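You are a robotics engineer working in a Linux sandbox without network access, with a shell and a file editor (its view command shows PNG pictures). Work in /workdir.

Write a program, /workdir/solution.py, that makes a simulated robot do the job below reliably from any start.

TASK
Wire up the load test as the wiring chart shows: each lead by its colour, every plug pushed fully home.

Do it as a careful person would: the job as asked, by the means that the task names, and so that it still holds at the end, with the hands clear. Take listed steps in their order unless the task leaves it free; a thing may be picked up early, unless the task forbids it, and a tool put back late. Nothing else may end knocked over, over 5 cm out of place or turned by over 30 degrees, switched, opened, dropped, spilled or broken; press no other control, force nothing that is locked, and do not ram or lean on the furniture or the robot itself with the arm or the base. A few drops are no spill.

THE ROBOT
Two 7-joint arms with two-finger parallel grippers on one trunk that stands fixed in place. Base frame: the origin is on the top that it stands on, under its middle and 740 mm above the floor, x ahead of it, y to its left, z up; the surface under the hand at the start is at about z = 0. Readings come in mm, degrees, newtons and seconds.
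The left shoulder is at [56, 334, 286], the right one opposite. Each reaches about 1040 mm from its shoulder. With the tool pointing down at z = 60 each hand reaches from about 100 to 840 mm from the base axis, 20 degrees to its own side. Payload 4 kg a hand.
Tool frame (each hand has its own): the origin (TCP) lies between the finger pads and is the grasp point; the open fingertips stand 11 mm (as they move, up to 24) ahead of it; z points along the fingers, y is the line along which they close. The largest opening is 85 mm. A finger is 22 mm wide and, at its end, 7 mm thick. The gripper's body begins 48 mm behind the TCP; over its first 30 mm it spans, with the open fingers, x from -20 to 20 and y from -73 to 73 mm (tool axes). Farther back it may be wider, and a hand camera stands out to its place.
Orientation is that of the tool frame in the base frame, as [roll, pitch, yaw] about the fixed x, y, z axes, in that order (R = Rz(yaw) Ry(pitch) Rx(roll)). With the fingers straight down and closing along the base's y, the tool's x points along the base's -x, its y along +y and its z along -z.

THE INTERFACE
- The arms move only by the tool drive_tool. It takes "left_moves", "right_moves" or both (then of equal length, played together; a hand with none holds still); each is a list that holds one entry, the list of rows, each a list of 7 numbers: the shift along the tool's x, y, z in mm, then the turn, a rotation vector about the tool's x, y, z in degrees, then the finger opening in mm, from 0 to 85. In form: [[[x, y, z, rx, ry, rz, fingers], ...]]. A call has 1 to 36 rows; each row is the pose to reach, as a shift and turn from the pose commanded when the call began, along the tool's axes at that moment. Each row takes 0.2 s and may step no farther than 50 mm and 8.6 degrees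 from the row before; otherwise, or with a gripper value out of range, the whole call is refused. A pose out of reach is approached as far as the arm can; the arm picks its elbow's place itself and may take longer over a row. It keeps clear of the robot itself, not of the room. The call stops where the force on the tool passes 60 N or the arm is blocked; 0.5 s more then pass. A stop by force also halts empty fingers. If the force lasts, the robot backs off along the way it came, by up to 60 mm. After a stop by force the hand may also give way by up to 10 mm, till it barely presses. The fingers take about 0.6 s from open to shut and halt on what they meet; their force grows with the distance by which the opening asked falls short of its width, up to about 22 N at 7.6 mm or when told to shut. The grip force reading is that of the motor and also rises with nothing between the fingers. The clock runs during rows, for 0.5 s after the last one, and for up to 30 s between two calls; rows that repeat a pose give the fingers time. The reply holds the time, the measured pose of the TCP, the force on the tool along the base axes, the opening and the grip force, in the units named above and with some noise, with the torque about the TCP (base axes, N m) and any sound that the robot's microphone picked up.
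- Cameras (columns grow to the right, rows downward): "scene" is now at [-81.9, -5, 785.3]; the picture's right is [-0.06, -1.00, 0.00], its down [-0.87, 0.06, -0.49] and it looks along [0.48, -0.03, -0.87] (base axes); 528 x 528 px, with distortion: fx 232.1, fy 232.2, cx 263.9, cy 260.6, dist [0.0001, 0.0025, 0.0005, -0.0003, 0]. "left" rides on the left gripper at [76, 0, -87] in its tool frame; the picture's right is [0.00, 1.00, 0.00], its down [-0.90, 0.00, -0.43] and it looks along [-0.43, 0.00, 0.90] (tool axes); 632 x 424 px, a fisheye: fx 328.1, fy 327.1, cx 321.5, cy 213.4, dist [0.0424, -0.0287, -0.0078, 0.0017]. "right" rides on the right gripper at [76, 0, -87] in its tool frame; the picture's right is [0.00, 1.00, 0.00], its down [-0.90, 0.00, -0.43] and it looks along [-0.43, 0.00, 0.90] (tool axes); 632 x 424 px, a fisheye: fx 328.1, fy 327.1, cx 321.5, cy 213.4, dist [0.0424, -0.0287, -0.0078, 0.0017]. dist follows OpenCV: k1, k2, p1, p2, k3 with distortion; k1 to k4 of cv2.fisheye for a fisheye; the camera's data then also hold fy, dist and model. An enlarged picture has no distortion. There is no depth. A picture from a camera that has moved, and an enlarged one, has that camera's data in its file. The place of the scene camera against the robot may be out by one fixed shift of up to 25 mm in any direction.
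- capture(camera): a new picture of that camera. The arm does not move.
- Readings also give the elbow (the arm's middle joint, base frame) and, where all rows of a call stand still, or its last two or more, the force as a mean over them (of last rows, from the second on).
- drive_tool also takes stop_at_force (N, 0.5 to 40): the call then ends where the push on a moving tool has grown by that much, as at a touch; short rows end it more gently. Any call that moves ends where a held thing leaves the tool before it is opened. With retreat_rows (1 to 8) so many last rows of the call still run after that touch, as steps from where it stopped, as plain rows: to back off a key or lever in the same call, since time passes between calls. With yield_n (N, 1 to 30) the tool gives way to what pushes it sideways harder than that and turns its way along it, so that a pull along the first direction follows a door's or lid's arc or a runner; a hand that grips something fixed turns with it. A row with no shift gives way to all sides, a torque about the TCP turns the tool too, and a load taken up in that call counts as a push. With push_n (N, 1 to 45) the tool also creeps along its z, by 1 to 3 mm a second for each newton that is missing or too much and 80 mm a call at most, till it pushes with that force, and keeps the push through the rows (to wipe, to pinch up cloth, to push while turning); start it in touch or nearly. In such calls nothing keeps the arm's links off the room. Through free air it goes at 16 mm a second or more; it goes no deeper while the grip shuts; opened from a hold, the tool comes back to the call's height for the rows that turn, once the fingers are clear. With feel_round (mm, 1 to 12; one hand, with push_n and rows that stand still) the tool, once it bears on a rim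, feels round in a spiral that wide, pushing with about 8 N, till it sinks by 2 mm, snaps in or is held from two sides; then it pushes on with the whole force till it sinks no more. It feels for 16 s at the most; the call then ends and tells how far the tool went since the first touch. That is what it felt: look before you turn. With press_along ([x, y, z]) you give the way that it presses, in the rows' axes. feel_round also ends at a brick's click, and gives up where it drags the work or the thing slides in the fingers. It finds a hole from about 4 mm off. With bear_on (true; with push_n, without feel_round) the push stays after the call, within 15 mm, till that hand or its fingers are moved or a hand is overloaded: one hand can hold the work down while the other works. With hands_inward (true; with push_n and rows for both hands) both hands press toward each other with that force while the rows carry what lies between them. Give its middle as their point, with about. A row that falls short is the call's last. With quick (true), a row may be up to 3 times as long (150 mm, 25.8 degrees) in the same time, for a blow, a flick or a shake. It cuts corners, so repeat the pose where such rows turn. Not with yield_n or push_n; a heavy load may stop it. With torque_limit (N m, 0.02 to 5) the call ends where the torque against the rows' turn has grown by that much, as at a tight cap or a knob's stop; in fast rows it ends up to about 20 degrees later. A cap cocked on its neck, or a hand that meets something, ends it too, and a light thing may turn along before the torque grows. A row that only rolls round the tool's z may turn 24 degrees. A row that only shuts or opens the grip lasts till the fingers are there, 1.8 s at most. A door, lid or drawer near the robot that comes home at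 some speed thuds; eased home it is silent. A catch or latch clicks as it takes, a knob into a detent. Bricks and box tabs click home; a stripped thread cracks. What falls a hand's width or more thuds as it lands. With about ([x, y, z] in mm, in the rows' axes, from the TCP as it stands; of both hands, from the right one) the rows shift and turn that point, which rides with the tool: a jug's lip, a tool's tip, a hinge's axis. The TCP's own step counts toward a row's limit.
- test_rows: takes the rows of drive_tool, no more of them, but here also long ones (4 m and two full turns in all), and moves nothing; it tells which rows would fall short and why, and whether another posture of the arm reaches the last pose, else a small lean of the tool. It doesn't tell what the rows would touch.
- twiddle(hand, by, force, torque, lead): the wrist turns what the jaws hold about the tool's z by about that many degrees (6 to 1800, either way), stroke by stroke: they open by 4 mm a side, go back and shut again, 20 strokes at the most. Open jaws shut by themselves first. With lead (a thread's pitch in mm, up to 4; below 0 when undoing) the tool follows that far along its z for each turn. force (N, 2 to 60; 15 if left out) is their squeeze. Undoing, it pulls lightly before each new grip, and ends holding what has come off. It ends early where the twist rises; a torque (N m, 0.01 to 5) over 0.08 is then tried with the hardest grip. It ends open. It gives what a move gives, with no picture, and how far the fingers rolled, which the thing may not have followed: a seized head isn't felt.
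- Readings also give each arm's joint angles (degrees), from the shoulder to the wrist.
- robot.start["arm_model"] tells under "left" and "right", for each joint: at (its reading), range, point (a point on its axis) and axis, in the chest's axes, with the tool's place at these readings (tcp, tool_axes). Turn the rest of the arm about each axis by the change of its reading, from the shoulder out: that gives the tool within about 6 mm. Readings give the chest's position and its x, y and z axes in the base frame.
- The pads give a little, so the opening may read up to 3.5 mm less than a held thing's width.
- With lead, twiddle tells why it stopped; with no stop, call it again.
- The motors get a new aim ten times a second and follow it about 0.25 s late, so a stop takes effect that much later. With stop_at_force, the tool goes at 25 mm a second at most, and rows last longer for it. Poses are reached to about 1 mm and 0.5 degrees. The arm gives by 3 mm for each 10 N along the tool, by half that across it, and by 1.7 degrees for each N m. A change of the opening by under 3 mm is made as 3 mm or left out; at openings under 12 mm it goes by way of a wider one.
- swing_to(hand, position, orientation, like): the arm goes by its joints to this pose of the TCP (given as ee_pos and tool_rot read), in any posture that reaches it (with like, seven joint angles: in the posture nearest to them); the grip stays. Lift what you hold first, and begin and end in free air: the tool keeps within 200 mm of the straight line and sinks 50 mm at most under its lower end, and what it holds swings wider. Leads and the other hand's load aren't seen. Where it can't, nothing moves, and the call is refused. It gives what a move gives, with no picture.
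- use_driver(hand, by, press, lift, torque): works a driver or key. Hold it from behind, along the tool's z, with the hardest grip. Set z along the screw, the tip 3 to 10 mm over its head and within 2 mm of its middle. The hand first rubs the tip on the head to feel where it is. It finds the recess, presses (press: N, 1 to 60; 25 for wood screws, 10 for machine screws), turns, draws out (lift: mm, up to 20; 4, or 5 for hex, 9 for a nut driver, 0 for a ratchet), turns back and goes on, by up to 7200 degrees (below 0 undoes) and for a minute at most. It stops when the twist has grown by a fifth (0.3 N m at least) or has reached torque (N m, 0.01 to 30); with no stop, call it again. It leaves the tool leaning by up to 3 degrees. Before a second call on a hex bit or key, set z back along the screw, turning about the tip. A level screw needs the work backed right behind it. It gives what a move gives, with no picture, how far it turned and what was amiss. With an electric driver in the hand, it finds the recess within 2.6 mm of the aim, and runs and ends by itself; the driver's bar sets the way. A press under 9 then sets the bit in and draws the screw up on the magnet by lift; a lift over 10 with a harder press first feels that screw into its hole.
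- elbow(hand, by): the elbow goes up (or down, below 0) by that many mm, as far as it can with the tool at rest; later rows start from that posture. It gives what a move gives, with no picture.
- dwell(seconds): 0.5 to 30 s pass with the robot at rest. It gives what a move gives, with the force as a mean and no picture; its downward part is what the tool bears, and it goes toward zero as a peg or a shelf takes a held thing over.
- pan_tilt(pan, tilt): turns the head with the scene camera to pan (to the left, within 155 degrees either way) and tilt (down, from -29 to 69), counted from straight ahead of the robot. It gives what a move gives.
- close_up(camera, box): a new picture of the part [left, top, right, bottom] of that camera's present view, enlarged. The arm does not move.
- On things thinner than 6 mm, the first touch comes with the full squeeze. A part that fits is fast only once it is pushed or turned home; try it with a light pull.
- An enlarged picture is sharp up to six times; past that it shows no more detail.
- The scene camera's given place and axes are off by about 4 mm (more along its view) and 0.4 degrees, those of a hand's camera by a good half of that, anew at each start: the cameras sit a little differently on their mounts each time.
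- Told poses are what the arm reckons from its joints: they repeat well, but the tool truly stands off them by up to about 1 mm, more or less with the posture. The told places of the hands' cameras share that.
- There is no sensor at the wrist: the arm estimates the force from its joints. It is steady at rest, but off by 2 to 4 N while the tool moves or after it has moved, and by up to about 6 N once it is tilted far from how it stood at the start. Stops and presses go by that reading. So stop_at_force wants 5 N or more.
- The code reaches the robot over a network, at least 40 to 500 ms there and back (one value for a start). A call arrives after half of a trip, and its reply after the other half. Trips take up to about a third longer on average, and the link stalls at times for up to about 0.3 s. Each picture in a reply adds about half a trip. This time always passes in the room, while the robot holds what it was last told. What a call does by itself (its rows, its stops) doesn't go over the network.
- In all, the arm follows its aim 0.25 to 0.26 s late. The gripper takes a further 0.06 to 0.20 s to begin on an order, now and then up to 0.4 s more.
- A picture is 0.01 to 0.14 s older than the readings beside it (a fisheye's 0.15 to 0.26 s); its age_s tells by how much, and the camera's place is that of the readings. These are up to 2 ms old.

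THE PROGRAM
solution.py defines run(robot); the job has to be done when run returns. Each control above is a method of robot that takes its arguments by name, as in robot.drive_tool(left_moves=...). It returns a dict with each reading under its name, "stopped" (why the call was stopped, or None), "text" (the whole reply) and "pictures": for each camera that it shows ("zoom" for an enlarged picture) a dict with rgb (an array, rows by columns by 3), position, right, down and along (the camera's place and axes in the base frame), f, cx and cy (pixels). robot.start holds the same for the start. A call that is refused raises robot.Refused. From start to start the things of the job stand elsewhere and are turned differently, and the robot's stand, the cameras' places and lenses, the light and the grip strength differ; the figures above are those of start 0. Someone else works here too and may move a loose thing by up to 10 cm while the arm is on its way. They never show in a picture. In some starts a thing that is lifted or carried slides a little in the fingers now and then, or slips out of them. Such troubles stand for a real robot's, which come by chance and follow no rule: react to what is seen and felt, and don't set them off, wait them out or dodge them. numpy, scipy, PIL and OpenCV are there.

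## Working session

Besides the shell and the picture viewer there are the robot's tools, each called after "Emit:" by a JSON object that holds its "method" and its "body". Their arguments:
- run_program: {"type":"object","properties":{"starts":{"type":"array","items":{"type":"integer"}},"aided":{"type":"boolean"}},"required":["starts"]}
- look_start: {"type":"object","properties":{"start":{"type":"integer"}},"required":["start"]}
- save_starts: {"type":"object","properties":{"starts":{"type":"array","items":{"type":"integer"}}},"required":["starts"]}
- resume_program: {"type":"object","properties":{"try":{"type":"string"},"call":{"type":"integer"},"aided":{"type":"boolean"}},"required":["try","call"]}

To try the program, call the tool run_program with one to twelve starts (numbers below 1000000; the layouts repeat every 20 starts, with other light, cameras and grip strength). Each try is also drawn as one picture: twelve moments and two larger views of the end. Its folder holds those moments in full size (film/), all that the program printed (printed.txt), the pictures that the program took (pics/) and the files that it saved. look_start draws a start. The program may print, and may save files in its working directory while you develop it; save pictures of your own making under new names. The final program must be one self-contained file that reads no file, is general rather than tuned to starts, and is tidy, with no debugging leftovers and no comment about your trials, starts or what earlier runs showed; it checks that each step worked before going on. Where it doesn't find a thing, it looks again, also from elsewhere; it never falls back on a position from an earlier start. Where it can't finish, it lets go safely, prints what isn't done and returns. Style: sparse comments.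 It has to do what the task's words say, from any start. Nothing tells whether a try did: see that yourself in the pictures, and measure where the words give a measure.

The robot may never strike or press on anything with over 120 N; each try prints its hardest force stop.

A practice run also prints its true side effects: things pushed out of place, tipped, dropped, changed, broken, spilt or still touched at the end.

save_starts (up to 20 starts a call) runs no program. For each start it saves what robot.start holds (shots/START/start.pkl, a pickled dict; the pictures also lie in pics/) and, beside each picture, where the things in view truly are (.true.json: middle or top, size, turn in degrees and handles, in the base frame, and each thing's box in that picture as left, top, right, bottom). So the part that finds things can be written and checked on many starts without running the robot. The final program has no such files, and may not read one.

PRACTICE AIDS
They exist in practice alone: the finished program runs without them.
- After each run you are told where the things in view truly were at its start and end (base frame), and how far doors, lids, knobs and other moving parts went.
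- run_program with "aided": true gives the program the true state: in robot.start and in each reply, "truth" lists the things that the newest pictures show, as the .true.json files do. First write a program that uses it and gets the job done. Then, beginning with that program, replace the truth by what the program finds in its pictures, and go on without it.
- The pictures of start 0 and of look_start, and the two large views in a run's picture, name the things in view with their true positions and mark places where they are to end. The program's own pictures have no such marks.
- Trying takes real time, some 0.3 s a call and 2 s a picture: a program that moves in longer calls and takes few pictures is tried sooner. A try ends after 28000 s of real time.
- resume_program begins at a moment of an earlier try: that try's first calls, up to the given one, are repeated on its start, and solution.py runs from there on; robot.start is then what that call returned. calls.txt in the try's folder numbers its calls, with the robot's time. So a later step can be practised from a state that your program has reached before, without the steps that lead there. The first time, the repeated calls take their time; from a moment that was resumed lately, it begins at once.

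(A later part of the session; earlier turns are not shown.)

```bash
cd /workdir; ls; ls runs | tail -5; cmp solution.py dev/final_v7.py && echo same; wc -l solution.py
```

```text
dev
pics
runs
shots
solution.py
start0
027_start191
027_start192
027_start195
027_start196
027_start197
same
1407 solution.py
```

View /tmp/a.jpg

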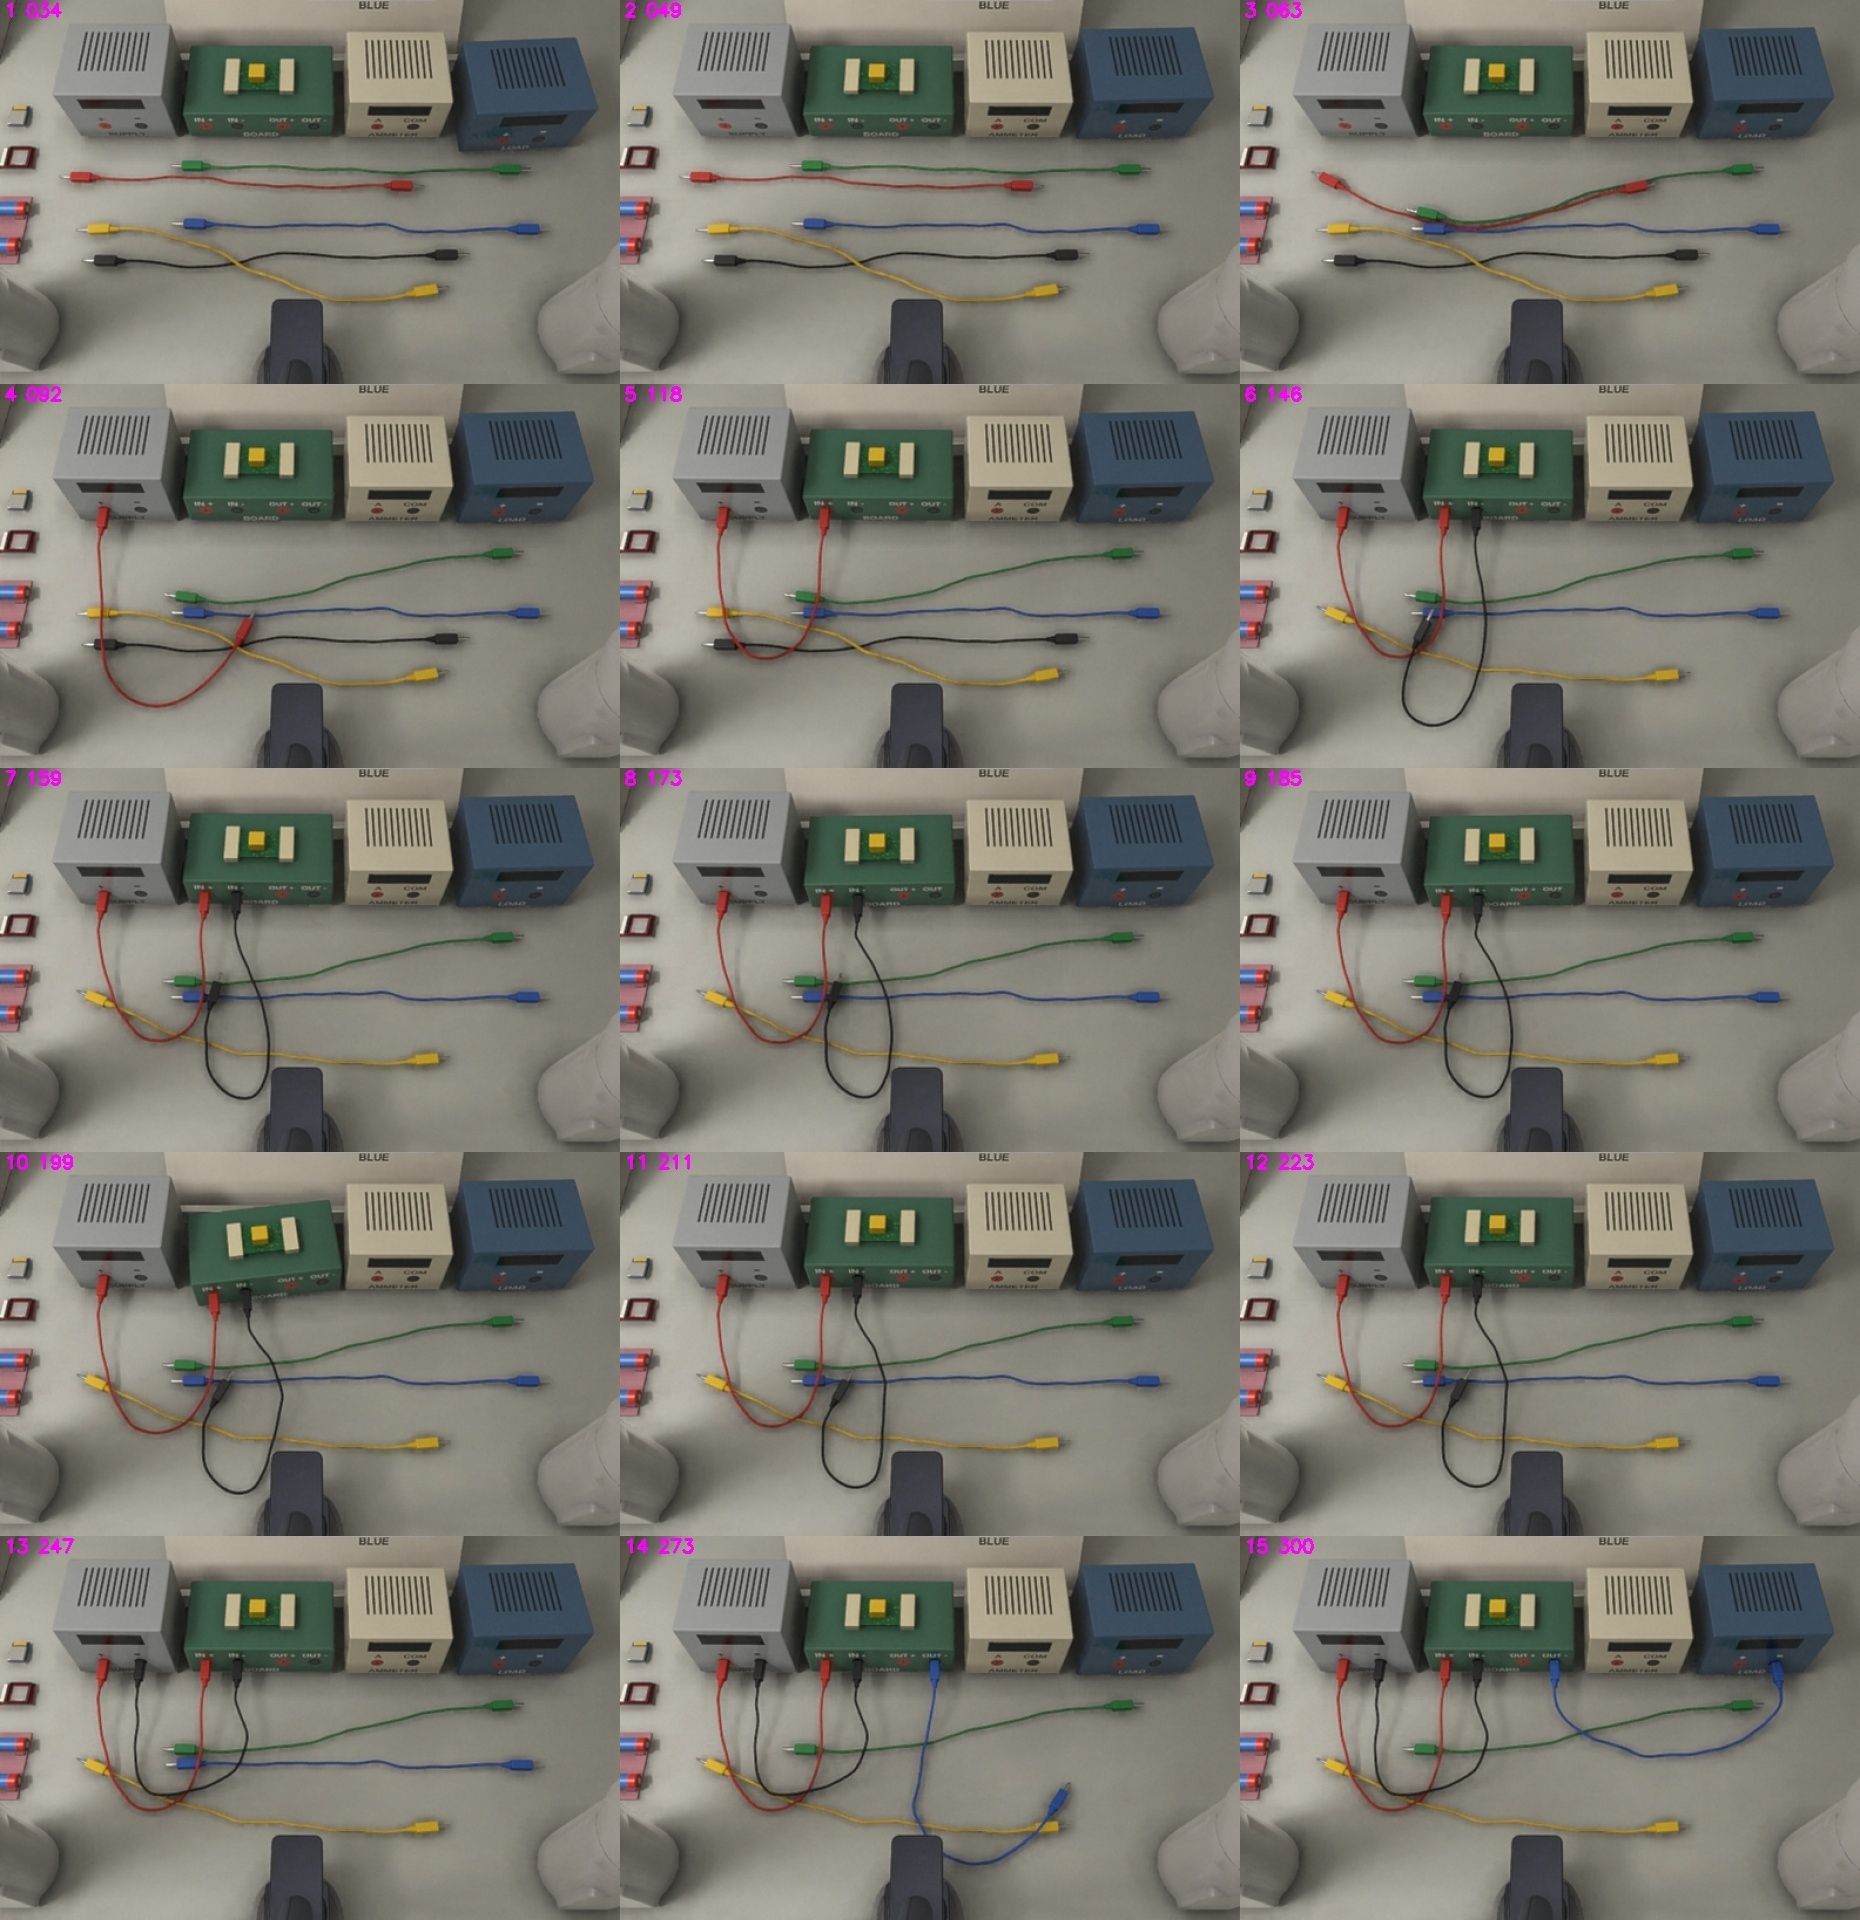

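View /tmp/b.jpg

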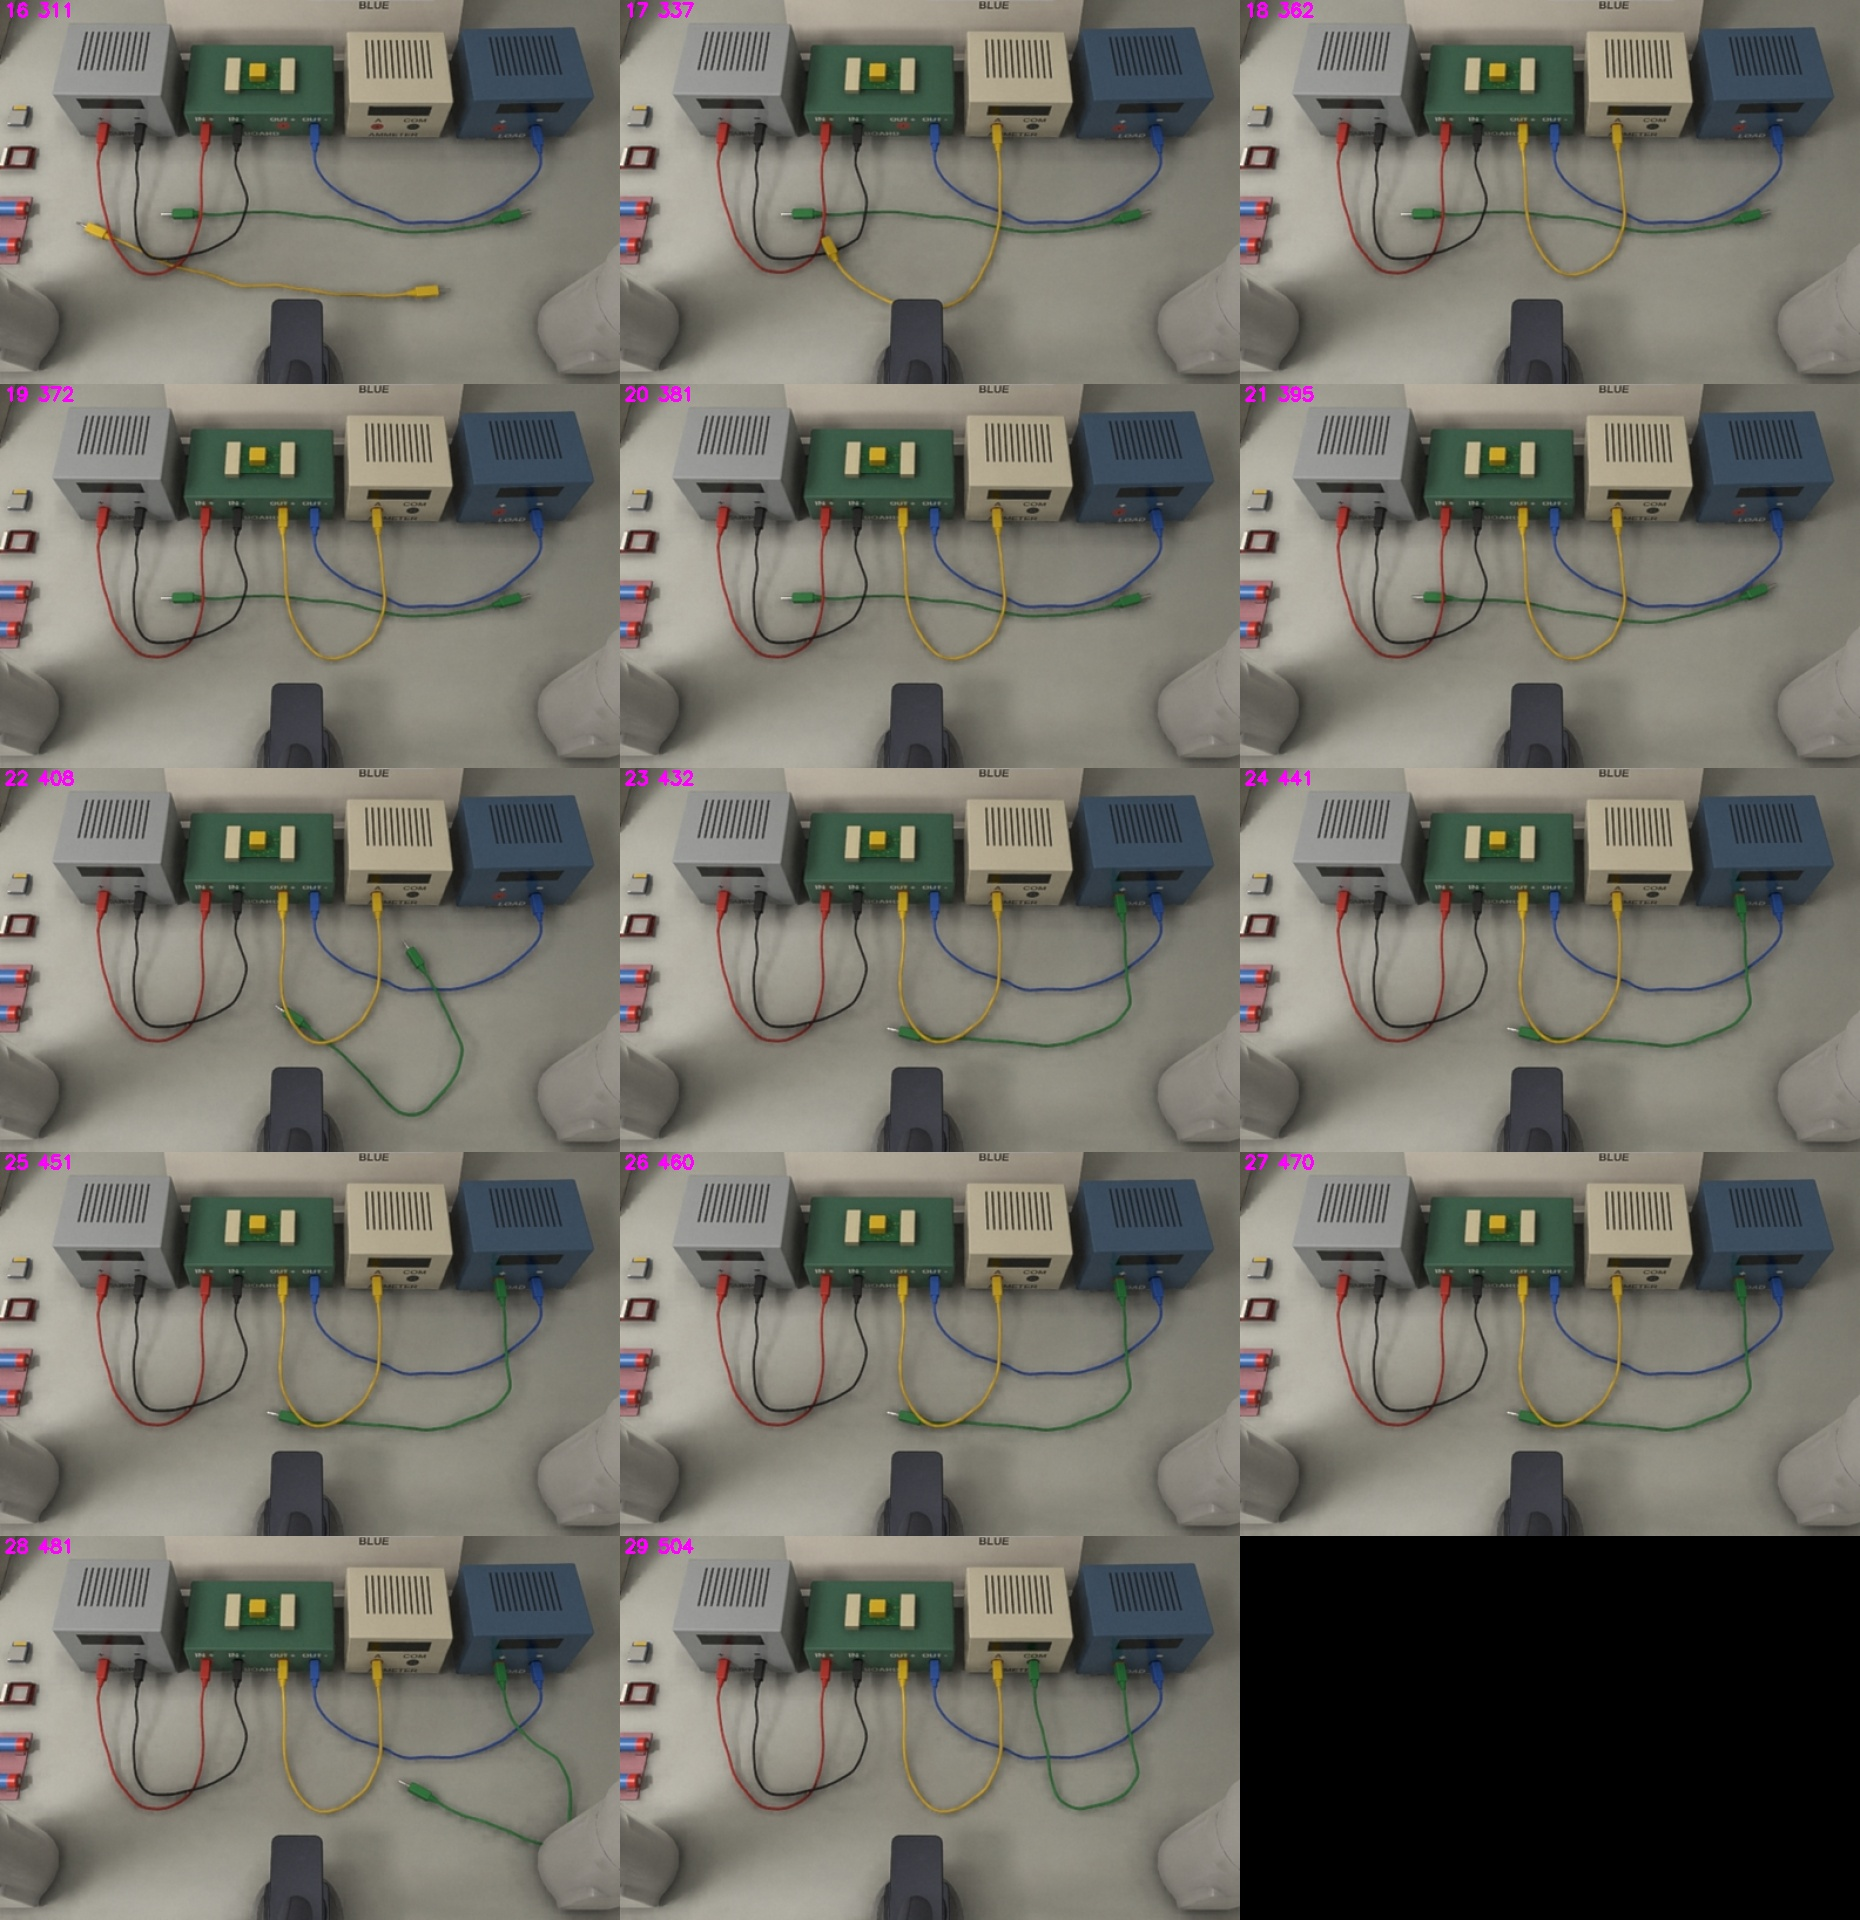

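```bash
cd /workdir; sed -n 1,520p dev/sol.py
```

```text
"""Wires the load test as its chart shows: each lead by its colour, every plug pushed home."""
from collections import Counter, namedtuple
from contextlib import suppress
from functools import partial
from itertools import permutations, product, takewhile

import cv2
import numpy as np
from scipy.ndimage import grey_closing
from scipy.optimize import minimize
from scipy.spatial.transform import Rotation

X, Y, Z = np.eye(3)

# Sizes in mm. A plug's own axes: x toward the pin, origin in the middle of its body.
BODY, SIDE, TIP, RELIEF = 14.0, 6.0, 30.0, 22.5
SOCKET_Z, LEAD = 36.0, 440.0
Unit = namedtuple("Unit", "name sockets width height")
UNITS = (Unit("supply", (0, 1), 135, 116), Unit("board", (2, 3, 4, 5), 190, 90),
         Unit("ammeter", (6, 7), 130, 101), Unit("load", (8, 9), 150, 111))
TINTS = {"red": (1, .34, .31), "yellow": (1, .82, .22), "green": (.45, 1, .59), "blue": (.39, .55, 1)}
COLOURS = (*TINTS, "black")


def unit(v):
    return v / np.linalg.norm(v, axis=-1, keepdims=True)


def wrap(angle):
    return (angle + 180) % 360 - 180


def ramp(v, low, high):
    return np.clip((v - low) / (high - low), 0, 1)


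def flat(heading):
    a = np.radians(heading)
    return np.stack([np.cos(a), np.sin(a), 0 * a], -1)


def attitude(heading, pitch=0, roll=0):
    """Axes of something that points along heading, is rolled about that line and pitched up."""
    angles = np.stack(np.broadcast_arrays(-np.asarray(pitch), roll, heading), -1)
    return Rotation.from_euler("yxz", angles, degrees=True).as_matrix()


def disc(radius):
    return cv2.getStructuringElement(cv2.MORPH_ELLIPSE, (2 * radius + 1,) * 2)


# ---------------------------------------------------------------- pictures

class View:
    def __init__(self, picture, shift=0):
        self.picture = picture
        self.rgb = picture["rgb"].astype(np.float32)
        self.position = np.array(picture["position"], float) + shift
        self.axes = np.array([picture[k] for k in ("right", "down", "along")], float)

    def project(self, points):
        p = self.picture
        local = (np.asarray(points) - self.position) @ self.axes.T
        plane = local[..., :2] / np.maximum(local[..., 2:], 1)
        if p.get("model") == "fisheye":
            radius = np.linalg.norm(plane, axis=-1, keepdims=True) + 1e-9
            angle = np.arctan(radius)
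            plane = plane / radius * angle * np.polyval([*p["dist"][::-1], 1], angle ** 2)
        return plane * p["f"] + (p["cx"], p["cy"])

    def sample(self, grid):
        """The colours at a grid of places, below zero where they are out of view."""
        pixels = self.project(grid).astype(np.float32)
        rgb = cv2.remap(self.rgb, pixels, None, cv2.INTER_LINEAR, borderMode=cv2.BORDER_REPLICATE)
        rgb[((pixels < 0) | (pixels > np.array(self.rgb.shape[1::-1]) - 1)).any(-1)] = -1
        return rgb

    def slide(self, point, axis, level):
        """Where the line of sight through point meets the plane axis = level."""
        ray = point - self.position
        return self.position + ray * (level - self.position @ axis) / (ray @ axis)


def grid(origin, rows, row_steps, columns, column_steps):
    return origin + np.multiply.outer(row_steps, rows)[:, None] + np.multiply.outer(column_steps, columns)


def read(image, places):
    """Values of an image at (row, column) places."""
    cells = np.clip(np.rint(places).astype(int), 0, np.array(image.shape) - 1)
    return image[cells[..., 0], cells[..., 1]]


def peaks(score, floor, apart):
    top = cv2.dilate(score, np.ones((2 * apart + 1,) * 2, np.uint8))
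    found = []
    for cell in sorted(np.argwhere((score >= top) & (score > floor)), key=lambda c: -score[tuple(c)]):
        if all(np.abs(cell - other).max() > apart for other in found):
            found.append(cell)
    return found


def chroma(rgb):
    log = np.log(np.maximum(rgb, 0) + .03)
    return log - log.mean(-1, keepdims=True)


def white_of(rgb):
    """The colour of the plain grey that fills most of the picture."""
    seen = np.vstack([rgb[rgb[..., 0] >= 0], np.full(3, 128, np.float32)])
    plain = seen[(np.ptp(seen, axis=1) < .35 * seen.max(1)) & (seen.max(1) > np.percentile(seen.max(1), 40))]
    return np.median(plain if len(plain) else seen, axis=0)


def depth_of(rgb, colour):
    tint = chroma(np.array(TINTS[colour]))
    return chroma(rgb) @ tint / (tint @ tint)


def likeness(rgb, colour, around=1.0, floor=.2):
    """0 to 1 for each pixel. rgb is divided by white; black is judged against the brightness around."""
    c = chroma(rgb)
    if colour == "black":
        dark = ramp(rgb.max(-1) / around, .62, .36) * ramp(np.linalg.norm(c, axis=-1), .4, .25)
        return np.float32(dark * (rgb[..., 0] >= 0))
    hue = unit(c + 1e-6) @ unit(chroma(np.array(TINTS[colour])))
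    return np.float32(ramp(depth_of(rgb, colour), floor, .6 + floor * .7) * ramp(hue, .86, .93))


def foreign(rgb, colour, among=COLOURS):
    """The share of these pixels that belongs to a lead of another colour."""
    return np.max([likeness(rgb, other, .5) for other in among if other != colour], 0).mean()


def filled(image, width):
    return cv2.morphologyEx(image, cv2.MORPH_CLOSE, np.ones((int(width) | 1,) * 2, np.uint8))


def surroundings(rgb, width):
    return np.maximum(filled(cv2.blur(np.float32(rgb.max(-1)), (3, 3)), width), .05)


def solid(rgb, colour, around, pixels_per_mm):
    """The likeness to a plug. A black one's top shines grey between its dark edges."""
    if colour != "black":
        return likeness(rgb, colour)
    edges, darkish = (likeness(rgb, colour, share * around) for share in (.82, 1.4))
    return np.minimum(filled(edges, 13 * pixels_per_mm), darkish)


# ---------------------------------------------------------------- chart and sockets

def read_chart(view, middle):
    """The colour of the line under each of the ten terminals, from left to right."""
    votes = Counter()
    for slope in (0, -.03, .03, -.06, .06):
        places = grid(middle + 150 * X, Z, np.arange(60, 300., 1.5), -Y + slope * Z, np.arange(-330, 330., .7))
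        rgb = view.sample(places)
        rgb /= white_of(rgb)
        around = surroundings(rgb, 25)
        maps = np.array([likeness(rgb, colour, around) for colour in COLOURS])
        kinds = np.where(maps.max(0) > .4, maps.argmax(0), -1)
        for row in kinds:
            edges = np.flatnonzero(np.diff(np.r_[0, row >= 0, 0]))
            lines = [np.bincount(row[a:b]).argmax() for a, b in zip(edges[::2], edges[1::2]) if 3 <= b - a <= 14]
            for first in range(len(lines) - 9):
                ten = lines[first:first + 10]
                if all(ten.count(k) == 2 for k in range(len(COLOURS))):
                    votes[tuple(COLOURS[k] for k in ten)] += 1
    (best, count), (_, other) = (votes.most_common(2) + [(None, 0)] * 2)[:2]
    return best if count >= 6 and count > 3 * other else None


def ring_match(image, step, bands):
    """Weighted means over the circular bands (inner, outer, weight) about each pixel."""
    reach = int(max(band[1] for band in bands) / step) + 1
    radius = np.hypot(*np.mgrid[-reach:reach + 1, -reach:reach + 1]) * step
    kernel = 0
    for inner, outer, weight in bands:
        band = ramp(radius, inner - step / 2, inner + step / 2) * ramp(radius, outer + step / 2, outer - step / 2)
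        kernel = kernel + weight * band / band.sum()
    return cv2.filter2D(np.float32(image), -1, np.float32(kernel), borderType=cv2.BORDER_REPLICATE)


def ring_scores(view, places, step):
    """How well a red and a black socket ring fit at each place of an upright grid."""
    rgb = view.sample(places)
    unseen = ring_match(rgb[..., 0] < 0, step, [(-1, 10, 1)]) > .02
    c = chroma(rgb / 100)
    red = ramp(c[..., 0] - c[..., 1:].max(-1), .15, .6)
    pale = np.log(np.maximum(rgb.max(-1), 0) + 5) + np.linalg.norm(c, axis=-1)
    scores = (ring_match(red, step, [(4.2, 8, 1), (9.3, 12, -1), (-1, 2.5, -.3)]),
              ring_match(pale, step, [(4.2, 8, -1.3), (9.3, 11.5, 1), (2.3, 3.5, .3)]))
    return [np.where(unseen, 0, score) for score in scores]


def find_pairs(views, faces):
    """Socket pairs (red, then black on its right) on upright faces near the given x, best first."""
    step, found = .5, []
    for view, face in product(views, faces):
        foot = face * X + SOCKET_Z * Z
        span = np.arange(-600, 600, step)
        span = span[view.sample(grid(foot, Z, [0], Y, span))[0, :, 0] >= 0]
        if len(span) < 200:
            continue
        places = grid(foot, Z, np.arange(-50, 50, step), Y, span)
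        red, black = ring_scores(view, places, step)
        for row, column in peaks(red, .3, 20):
            if abs(places[row, column, 2] - SOCKET_Z) > 32:
                continue
            top, left = row - 10, max(column - 112, 0)
            window = black[top:row + 11, left:max(column - 70, 1)]
            cell = np.add(np.unravel_index(window.argmax(), window.shape), (top, left))
            pair = np.array([view.slide(places[tuple(c)], Z, SOCKET_Z) for c in ((row, column), cell)])
            if window.max() > .05 and 38 < np.linalg.norm(pair[0] - pair[1]) < 54:
                found.append((red[row, column] + min(window.max(), .5), pair))
    pairs = []
    for score, pair in sorted(found, key=lambda f: -f[0]):
        if score > .7 and all(np.linalg.norm(pair[:, None] - other, axis=-1).min() > 25 for other in pairs):
            pairs.append(pair)
    return pairs


# ---------------------------------------------------------------- plugs

Plug = namedtuple("Plug", "colour at heading score")


class Table:
    """The table from above, a pixel to the millimetre, as one likeness map for each colour."""

    def __init__(self, views, low, high):
        self.low = np.array(low, float)
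        self.places = grid(np.r_[low, SIDE], X, np.arange(high[0] - low[0]), Y, np.arange(high[1] - low[1]))
        rgb = np.full(self.places.shape, -1, np.float32)
        for view in views:
            rgb = np.where(rgb < 0, view.sample(self.places), rgb)
        self.views, self.white = views, white_of(rgb)
        self.rgb = rgb / self.white
        self.around, self.open = surroundings(self.rgb, 31), np.ones(rgb.shape[:2], bool)
        self.maps = {colour: likeness(self.rgb, colour, self.around) for colour in COLOURS}

    def blank(self, mask):
        self.open &= ~mask
        for image in self.maps.values():
            image[mask] = 0

    def under(self, image, points):
        return read(image, points[..., :2] - self.low)

    def bulky(self):
        """Where there is something thicker than a cord."""
        return np.any([cv2.morphologyEx(np.uint8(m > .4), cv2.MORPH_OPEN, disc(4)) for m in self.maps.values()], 0)

    def on_cord(self, plug):
        """Whether a long thin line leaves the plug's back. For a clear plug a short one of its own colour will do."""
        slim = cv2.dilate(np.uint8(self.bulky()), disc(1)) == 0
        behind = plug.at + np.array(list(product(range(-36, -23, 3), (-3, 0, 3), (0,)))) @ attitude(plug.heading).T

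        def length(colours):
            thin = slim & np.any([self.maps[colour] > .3 for colour in colours], 0)
            _, labels, stats, _ = cv2.connectedComponentsWithStats(cv2.dilate(np.uint8(thin), disc(2)))
            return max([np.hypot(*stats[label, 2:4]) for label in self.under(labels, behind) if label], default=0)

        return length(COLOURS) > 130 or plug.score > .87 and length([plug.colour]) > 22

    def plugs(self, colour):
        """Places that look like a plug with a cord, best first."""
        image = cv2.GaussianBlur(solid(self.rgb, colour, self.around, 1) * self.open, (0, 0), .7)
        headings, ahead, aside = np.array(list(product(range(0, 360, 6), range(-12, 13, 2), (-2, 0, 2)))).T
        along, across = flat(headings)[:, :2], flat(headings + 90)[:, :2]
        found = []
        for cell in peaks(cv2.GaussianBlur(image, (0, 0), 4), .5, 8):
            middles = cell + ahead[:, None] * along + aside[:, None] * across

            def mean(xs, ys):
                x, y = np.array(list(product(xs, ys))).T[:, :, None, None]
                return read(image, middles + x * along + y * across).mean(0)

            body = range(-12, 13, 3)
            tail = np.max([mean((-30, -33, -36), (y,)) for y in range(-6, 7, 2)], axis=0)
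            score = (mean(body, (-4, -2, 2, 4)) + .3 * mean((-17, -20, -23), (0,)) + .3 * tail
                     - np.maximum(mean(body, (-9,)), mean(body, (9,))) - .5 * mean((-23, -27, -31), (-7, 7))
                     - .5 * mean((19, 23), (-4, 4)) - .5 * mean((22, 28, 34), (0,))) / 1.6
            best = score.argmax()
            found.append(Plug(colour, np.r_[middles[best] + self.low, SIDE], float(headings[best]), score[best]))
        plugs = []
        for plug in sorted(found, key=lambda p: -p.score):
            if plug.score > .45 and all(np.linalg.norm(plug.at - other.at) > 13 for other in plugs):
                plugs.append(plug)
        return plugs


def plug_parts():
    corners = np.array(list(product((-1, 1), repeat=3)))
    body = np.vstack([corners * (np.array([BODY, SIDE, SIDE]) - 1 + axis) for axis in (X, Y, Z, np.full(3, .58))])
    rim = flat(np.arange(0, 360, 20.))[:, [2, 0, 1]]
    return body, np.vstack([rim * 4.8 - BODY * X, rim * 3 - RELIEF * X])


PLUG_PARTS = plug_parts()


def silhouette(view, parts):
    mask = np.zeros(view.rgb.shape[:2], np.uint8)
    for part in parts:
        cv2.fillConvexPoly(mask, cv2.convexHull(np.int32(16 * view.project(part))), 255, cv2.LINE_8, 4)
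    return mask


def outline(view, at, axes):
    return silhouette(view, [at + part @ axes.T for part in PLUG_PARTS])


def fit_outline(view, evidence, place, steps, start=0, spread=np.inf):
    """The changes, fed to place(), at which the plug's outline covers most evidence; and how well it does."""
    area = np.count_nonzero(outline(view, *place(np.zeros(len(steps)))))

    def cover(change):
        mask = outline(view, *place(change))
        return cv2.mean(evidence, mask)[0] * cv2.countNonZero(mask) / max(area, 1)

    change = np.zeros(len(steps)) + start
    for size in (1, -.5):
        simplex = np.vstack([change, change + size * np.diag(steps)])
        change = minimize(lambda c: .002 * np.sum((c / spread) ** 2) - cover(c), change, method="Nelder-Mead",
                          options=dict(initial_simplex=simplex, xatol=.03, fatol=1e-4)).x
    return change, cover(change)


# ---------------------------------------------------------------- arms
# A pose is (x, y, z, heading, tilt, roll). At zero angles the fingers point down, the camera is on the near side.

DOWN = np.diag([-1., 1, -1])
FINGERTIP = 24.0
SHOULDER, UPPER_ARM, FOREARM, HAND = np.array([60., 330, 285]), 420.8, 314.4, 309.6
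ELBOW_OUT = 460  # a wall may stand beside the bench
# Both arms' columns, the parked arm's upper arm and the head's mast, as seen by the left arm.
TRUNK = (((60, 330, 0), (60, 330, 285), 50), ((60, -330, 0), (60, -330, 285), 50),
         ((60, -330, 285), (-26, -357, 696), 50), ((0, 0, 0), (-80, 0, 785), 40))


def pose_at(point, heading, tilt, roll=0):
    return np.r_[point, heading, tilt, roll]


def moved(pose, shift):
    return pose + np.r_[shift, 0, 0, 0]


def raised(pose, by):
    """The pose drawn back along the fingers."""
    return moved(pose, by * attitude(*pose[3:])[:, 2])


def above(pose, height):
    return np.r_[pose[:2], max(pose[2], height), pose[3:]]


def between(poses, shift, turn):
    """Poses in even steps along a chain of poses, without the first."""
    legs = []
    for a, b in zip(poses, poses[1:]):
        count = int(max(np.linalg.norm(b[:3] - a[:3]) / shift, np.linalg.norm(b[3:] - a[3:]) / turn)) + 1
        legs.append(np.linspace(a, b, count + 1)[1:])
    return np.vstack(legs)


def posture(side, poses, swing):
    """Joint angles and elbow places (mirrored to the left arm), with the elbow swung out by so many degrees."""
    def angle(a, b, axis):
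        return np.degrees(np.arctan2((np.cross(a, b) * axis).sum(-1), (a * b).sum(-1)))

    poses = np.atleast_2d(poses) * (1, side, 1, side, 1, side)
    axes = attitude(*poses[:, 3:].T)
    fingers, jaws = -axes[:, :, 2], axes[:, :, 1]
    span = poses[:, :3] - HAND * fingers - SHOULDER
    length, line = np.linalg.norm(span, axis=1, keepdims=True), unit(span)
    up = unit(Z - line * line[:, 2:])
    ahead = (UPPER_ARM ** 2 - FOREARM ** 2 + length ** 2) / (2 * length)
    out = np.cos(np.radians(swing)) * up + np.sin(np.radians(swing)) * np.cross(up, line)
    elbow = ahead * line + np.sqrt(np.maximum(UPPER_ARM ** 2 - ahead ** 2, 1)) * out
    upper, fore = unit(elbow), unit(span - elbow)
    second, fourth, sixth = unit(np.cross(Z, upper)), unit(np.cross(upper, fore)), unit(np.cross(fore, fingers))
    joints = np.stack([-np.degrees(np.arctan2(upper[:, 1], upper[:, 0])), angle(Z, upper, second),
                       angle(second, fourth, upper), angle(upper, fore, fourth), angle(fourth, sixth, fore),
                       angle(fore, fingers, sixth), wrap(angle(sixth, jaws, fingers) + 180)], -1)
    return joints, elbow + SHOULDER


def distance_to(points, a, b):
    a, b = np.array(a, float), np.array(b, float)
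    along = np.clip((points - a) @ (b - a) / ((b - a) @ (b - a)), 0, 1)
    return np.linalg.norm(points - a - along[..., None] * (b - a), axis=-1)


def ease(side, poses):
    """What there is to spare, in degrees or mm, before a joint's limit or the robot's own body."""
    poses, spare = np.atleast_2d(poses), []
    for swing in (0, 15):
        joints, elbow = posture(side, poses, swing)
        spare += [142 - joints[:, 3], joints[:, 3] - 32, 114 - joints[:, 5], joints[:, 5] - 12,
                  166 - abs(joints[:, 6]), ELBOW_OUT - elbow[:, 1]]
    for offset, radius in (((-76, 0, 87), 42), ((0, 0, 80), 70), ((0, 0, 200), 65), ((0, 0, HAND), 72)):
        points = (poses[:, :3] + attitude(*poses[:, 3:].T) @ offset) * (1, side, 1)
        spare += [distance_to(points, a, b) - radius - girth for a, b, girth in TRUNK]
    return np.min(spare)


def finger_offset(view, pose, gap, reach):
    """How far a hand's camera sits from its told place, from the edges of the open fingers against a pale ground."""
    axes, scan, normals, offsets = attitude(*pose[3:]), np.arange(-9, reach, .1), [], []
    for side in (-1, 1):
        for edge, along, inward, half in (((11, side * gap / 2, 10), Z, side * Y, 1),
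                                          ((-11, side * (gap / 2 + 3.5), -7.3), Y, Z, 8)):
            edge, along, inward = pose[:3] + axes @ edge, axes @ along, axes @ inward
            light = view.sample(grid(edge, along, np.linspace(-half, half, 17), inward, scan)).mean(-1)
            light = grey_closing(np.percentile(light, 15, axis=0), 35, mode="nearest")
            pale, dark = light[:10].mean(), light.min()
            if pale < 1.5 * dark + 5:
                return np.full(3, np.nan)
            seen = edge + inward * scan[np.argmax(light < .7 * pale + .3 * dark)]
            normals.append(unit(np.cross(seen - view.position, along)))
            offsets.append(normals[-1] @ (edge - view.position))
    return np.linalg.lstsq(np.array(normals), offsets, rcond=None)[0] @ axes


class Arm:
    def __init__(self, cell, name):
        self.cell, self.name = cell, name
        self.side = 1 if name == "left" else -1
        self.heading, self.opening, self.parked = 0., 30., False
        self.picture = cell.state["pictures"][name]
        here, view = self.pose(), View(self.picture)
        self.lens_at = (view.position - here[:3]) @ attitude(*here[3:])
        self.lens_axes = view.axes @ attitude(*here[3:])
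        self.lens_offset = np.zeros(3)

    def reading(self, name):
        return np.array(self.cell.state[f"{self.name}_{name}"], float)

    def pose(self):
        axes = Rotation.from_euler("xyz", self.reading("tool_rot"), degrees=True).as_matrix() @ DOWN
        pitch, roll, heading = Rotation.from_matrix(axes).as_euler("yxz", degrees=True)
        return pose_at(self.reading("ee_pos"), self.heading + wrap(heading - self.heading), -pitch, roll)

    def holding(self):
        return 9.5 < self.reading("finger_gap") < 17.5

    def on_edge(self):
        """Whether the fingers have a plug by two of its edges."""
        return 16.1 < self.reading("finger_gap") < 17.3

    def drive(self, rows, **options):
        self.parked = False
        rows = [[float(v) for v in row] for row in rows]
        return self.cell.call("drive_tool", **{f"{self.name}_moves": [rows]}, **options)

    def glide(self, *targets, step=35, **options):
        """Straight lines through the targets. True if the hand got there."""
        path = between([self.pose(), *targets], step, 6.5)
        path = np.vstack([path, path[-1:]])
        for part in np.array_split(path, len(path) // 30 + 1):
            here = self.pose()
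            axes = attitude(*here[3:]) @ DOWN
            turns = Rotation.from_matrix(axes.T @ attitude(*part[:, 3:].T) @ DOWN).as_rotvec(degrees=True)
            rows = np.c_[(part[:, :3] - here[:3]) @ axes, turns, np.full(len(part), self.opening)]
            reply = self.drive(rows, **options)
            nearest = min(part[::-1], key=lambda pose: np.linalg.norm(pose[:3] - self.reading("ee_pos")))
            self.heading = nearest[3]
            if reply["stopped"] or np.linalg.norm(part[-1, :3] - self.reading("ee_pos")) > 10:
                return False
        return True

    def press(self, shift, force):
        """Moves by shift or till that force is met. The arm is springy, so what strain is left is taken back."""
        aim = moved(self.pose(), shift)
        self.glide(aim, step=max(2, np.linalg.norm(shift) / 26), stop_at_force=force)
        if not self.cell.state["stopped"] and np.linalg.norm((aim - self.pose())[:3]) > 2:
            self.glide(2 * self.pose() - aim, step=10)

    def bear(self, way, force, turns=((0, 0, 0),) * 5, about=None, **options):
        """Keeps pushing along way while the hand makes these turns about a point."""
        here = self.pose()
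        axes = attitude(*here[3:]) @ DOWN
        if about is not None:
            options["about"] = ((about - here[:3]) @ axes).tolist()
        rows = [(0, 0, 0, *(turn @ axes), self.opening) for turn in turns]
        self.drive(rows, push_n=force, press_along=(way @ axes).tolist(), **options)

    def fingers(self, *openings):
        self.opening = openings[-1]
        self.drive([[0] * 6 + [opening] for opening in openings for _ in range(2)])

    def swing(self, pose):
        joints = posture(self.side, pose, 5)[0][0]
        if abs(joints[0]) > 100:
            joints[:3] = wrap(joints[0] + 180), -joints[1], wrap(joints[2] + 180)
        angles = Rotation.from_matrix(attitude(*pose[3:]) @ DOWN).as_euler("xyz", degrees=True)
        try:
            self.cell.call("swing_to", hand=self.name, position=pose[:3].tolist(), orientation=angles.tolist(),
                           like=joints.tolist())
        except self.cell.robot.Refused:
            note("swing refused")  #dbg
            return False
        self.heading, self.parked = pose[3], False
        return np.linalg.norm(self.pose()[:3] - pose[:3]) < 10

    def reach(self, pose):
        """Swings to a pose in free air, if need be by way of the middle of the bench."""
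        return self.swing(pose) or self.swing(np.r_[300, pose[1] / 3, 330, pose[3:]]) and self.glide(pose)

    def let_go(self):
        self.fingers(24)
        self.park()

    def park(self):
        if self.parked:
            return
        here = self.pose()
```

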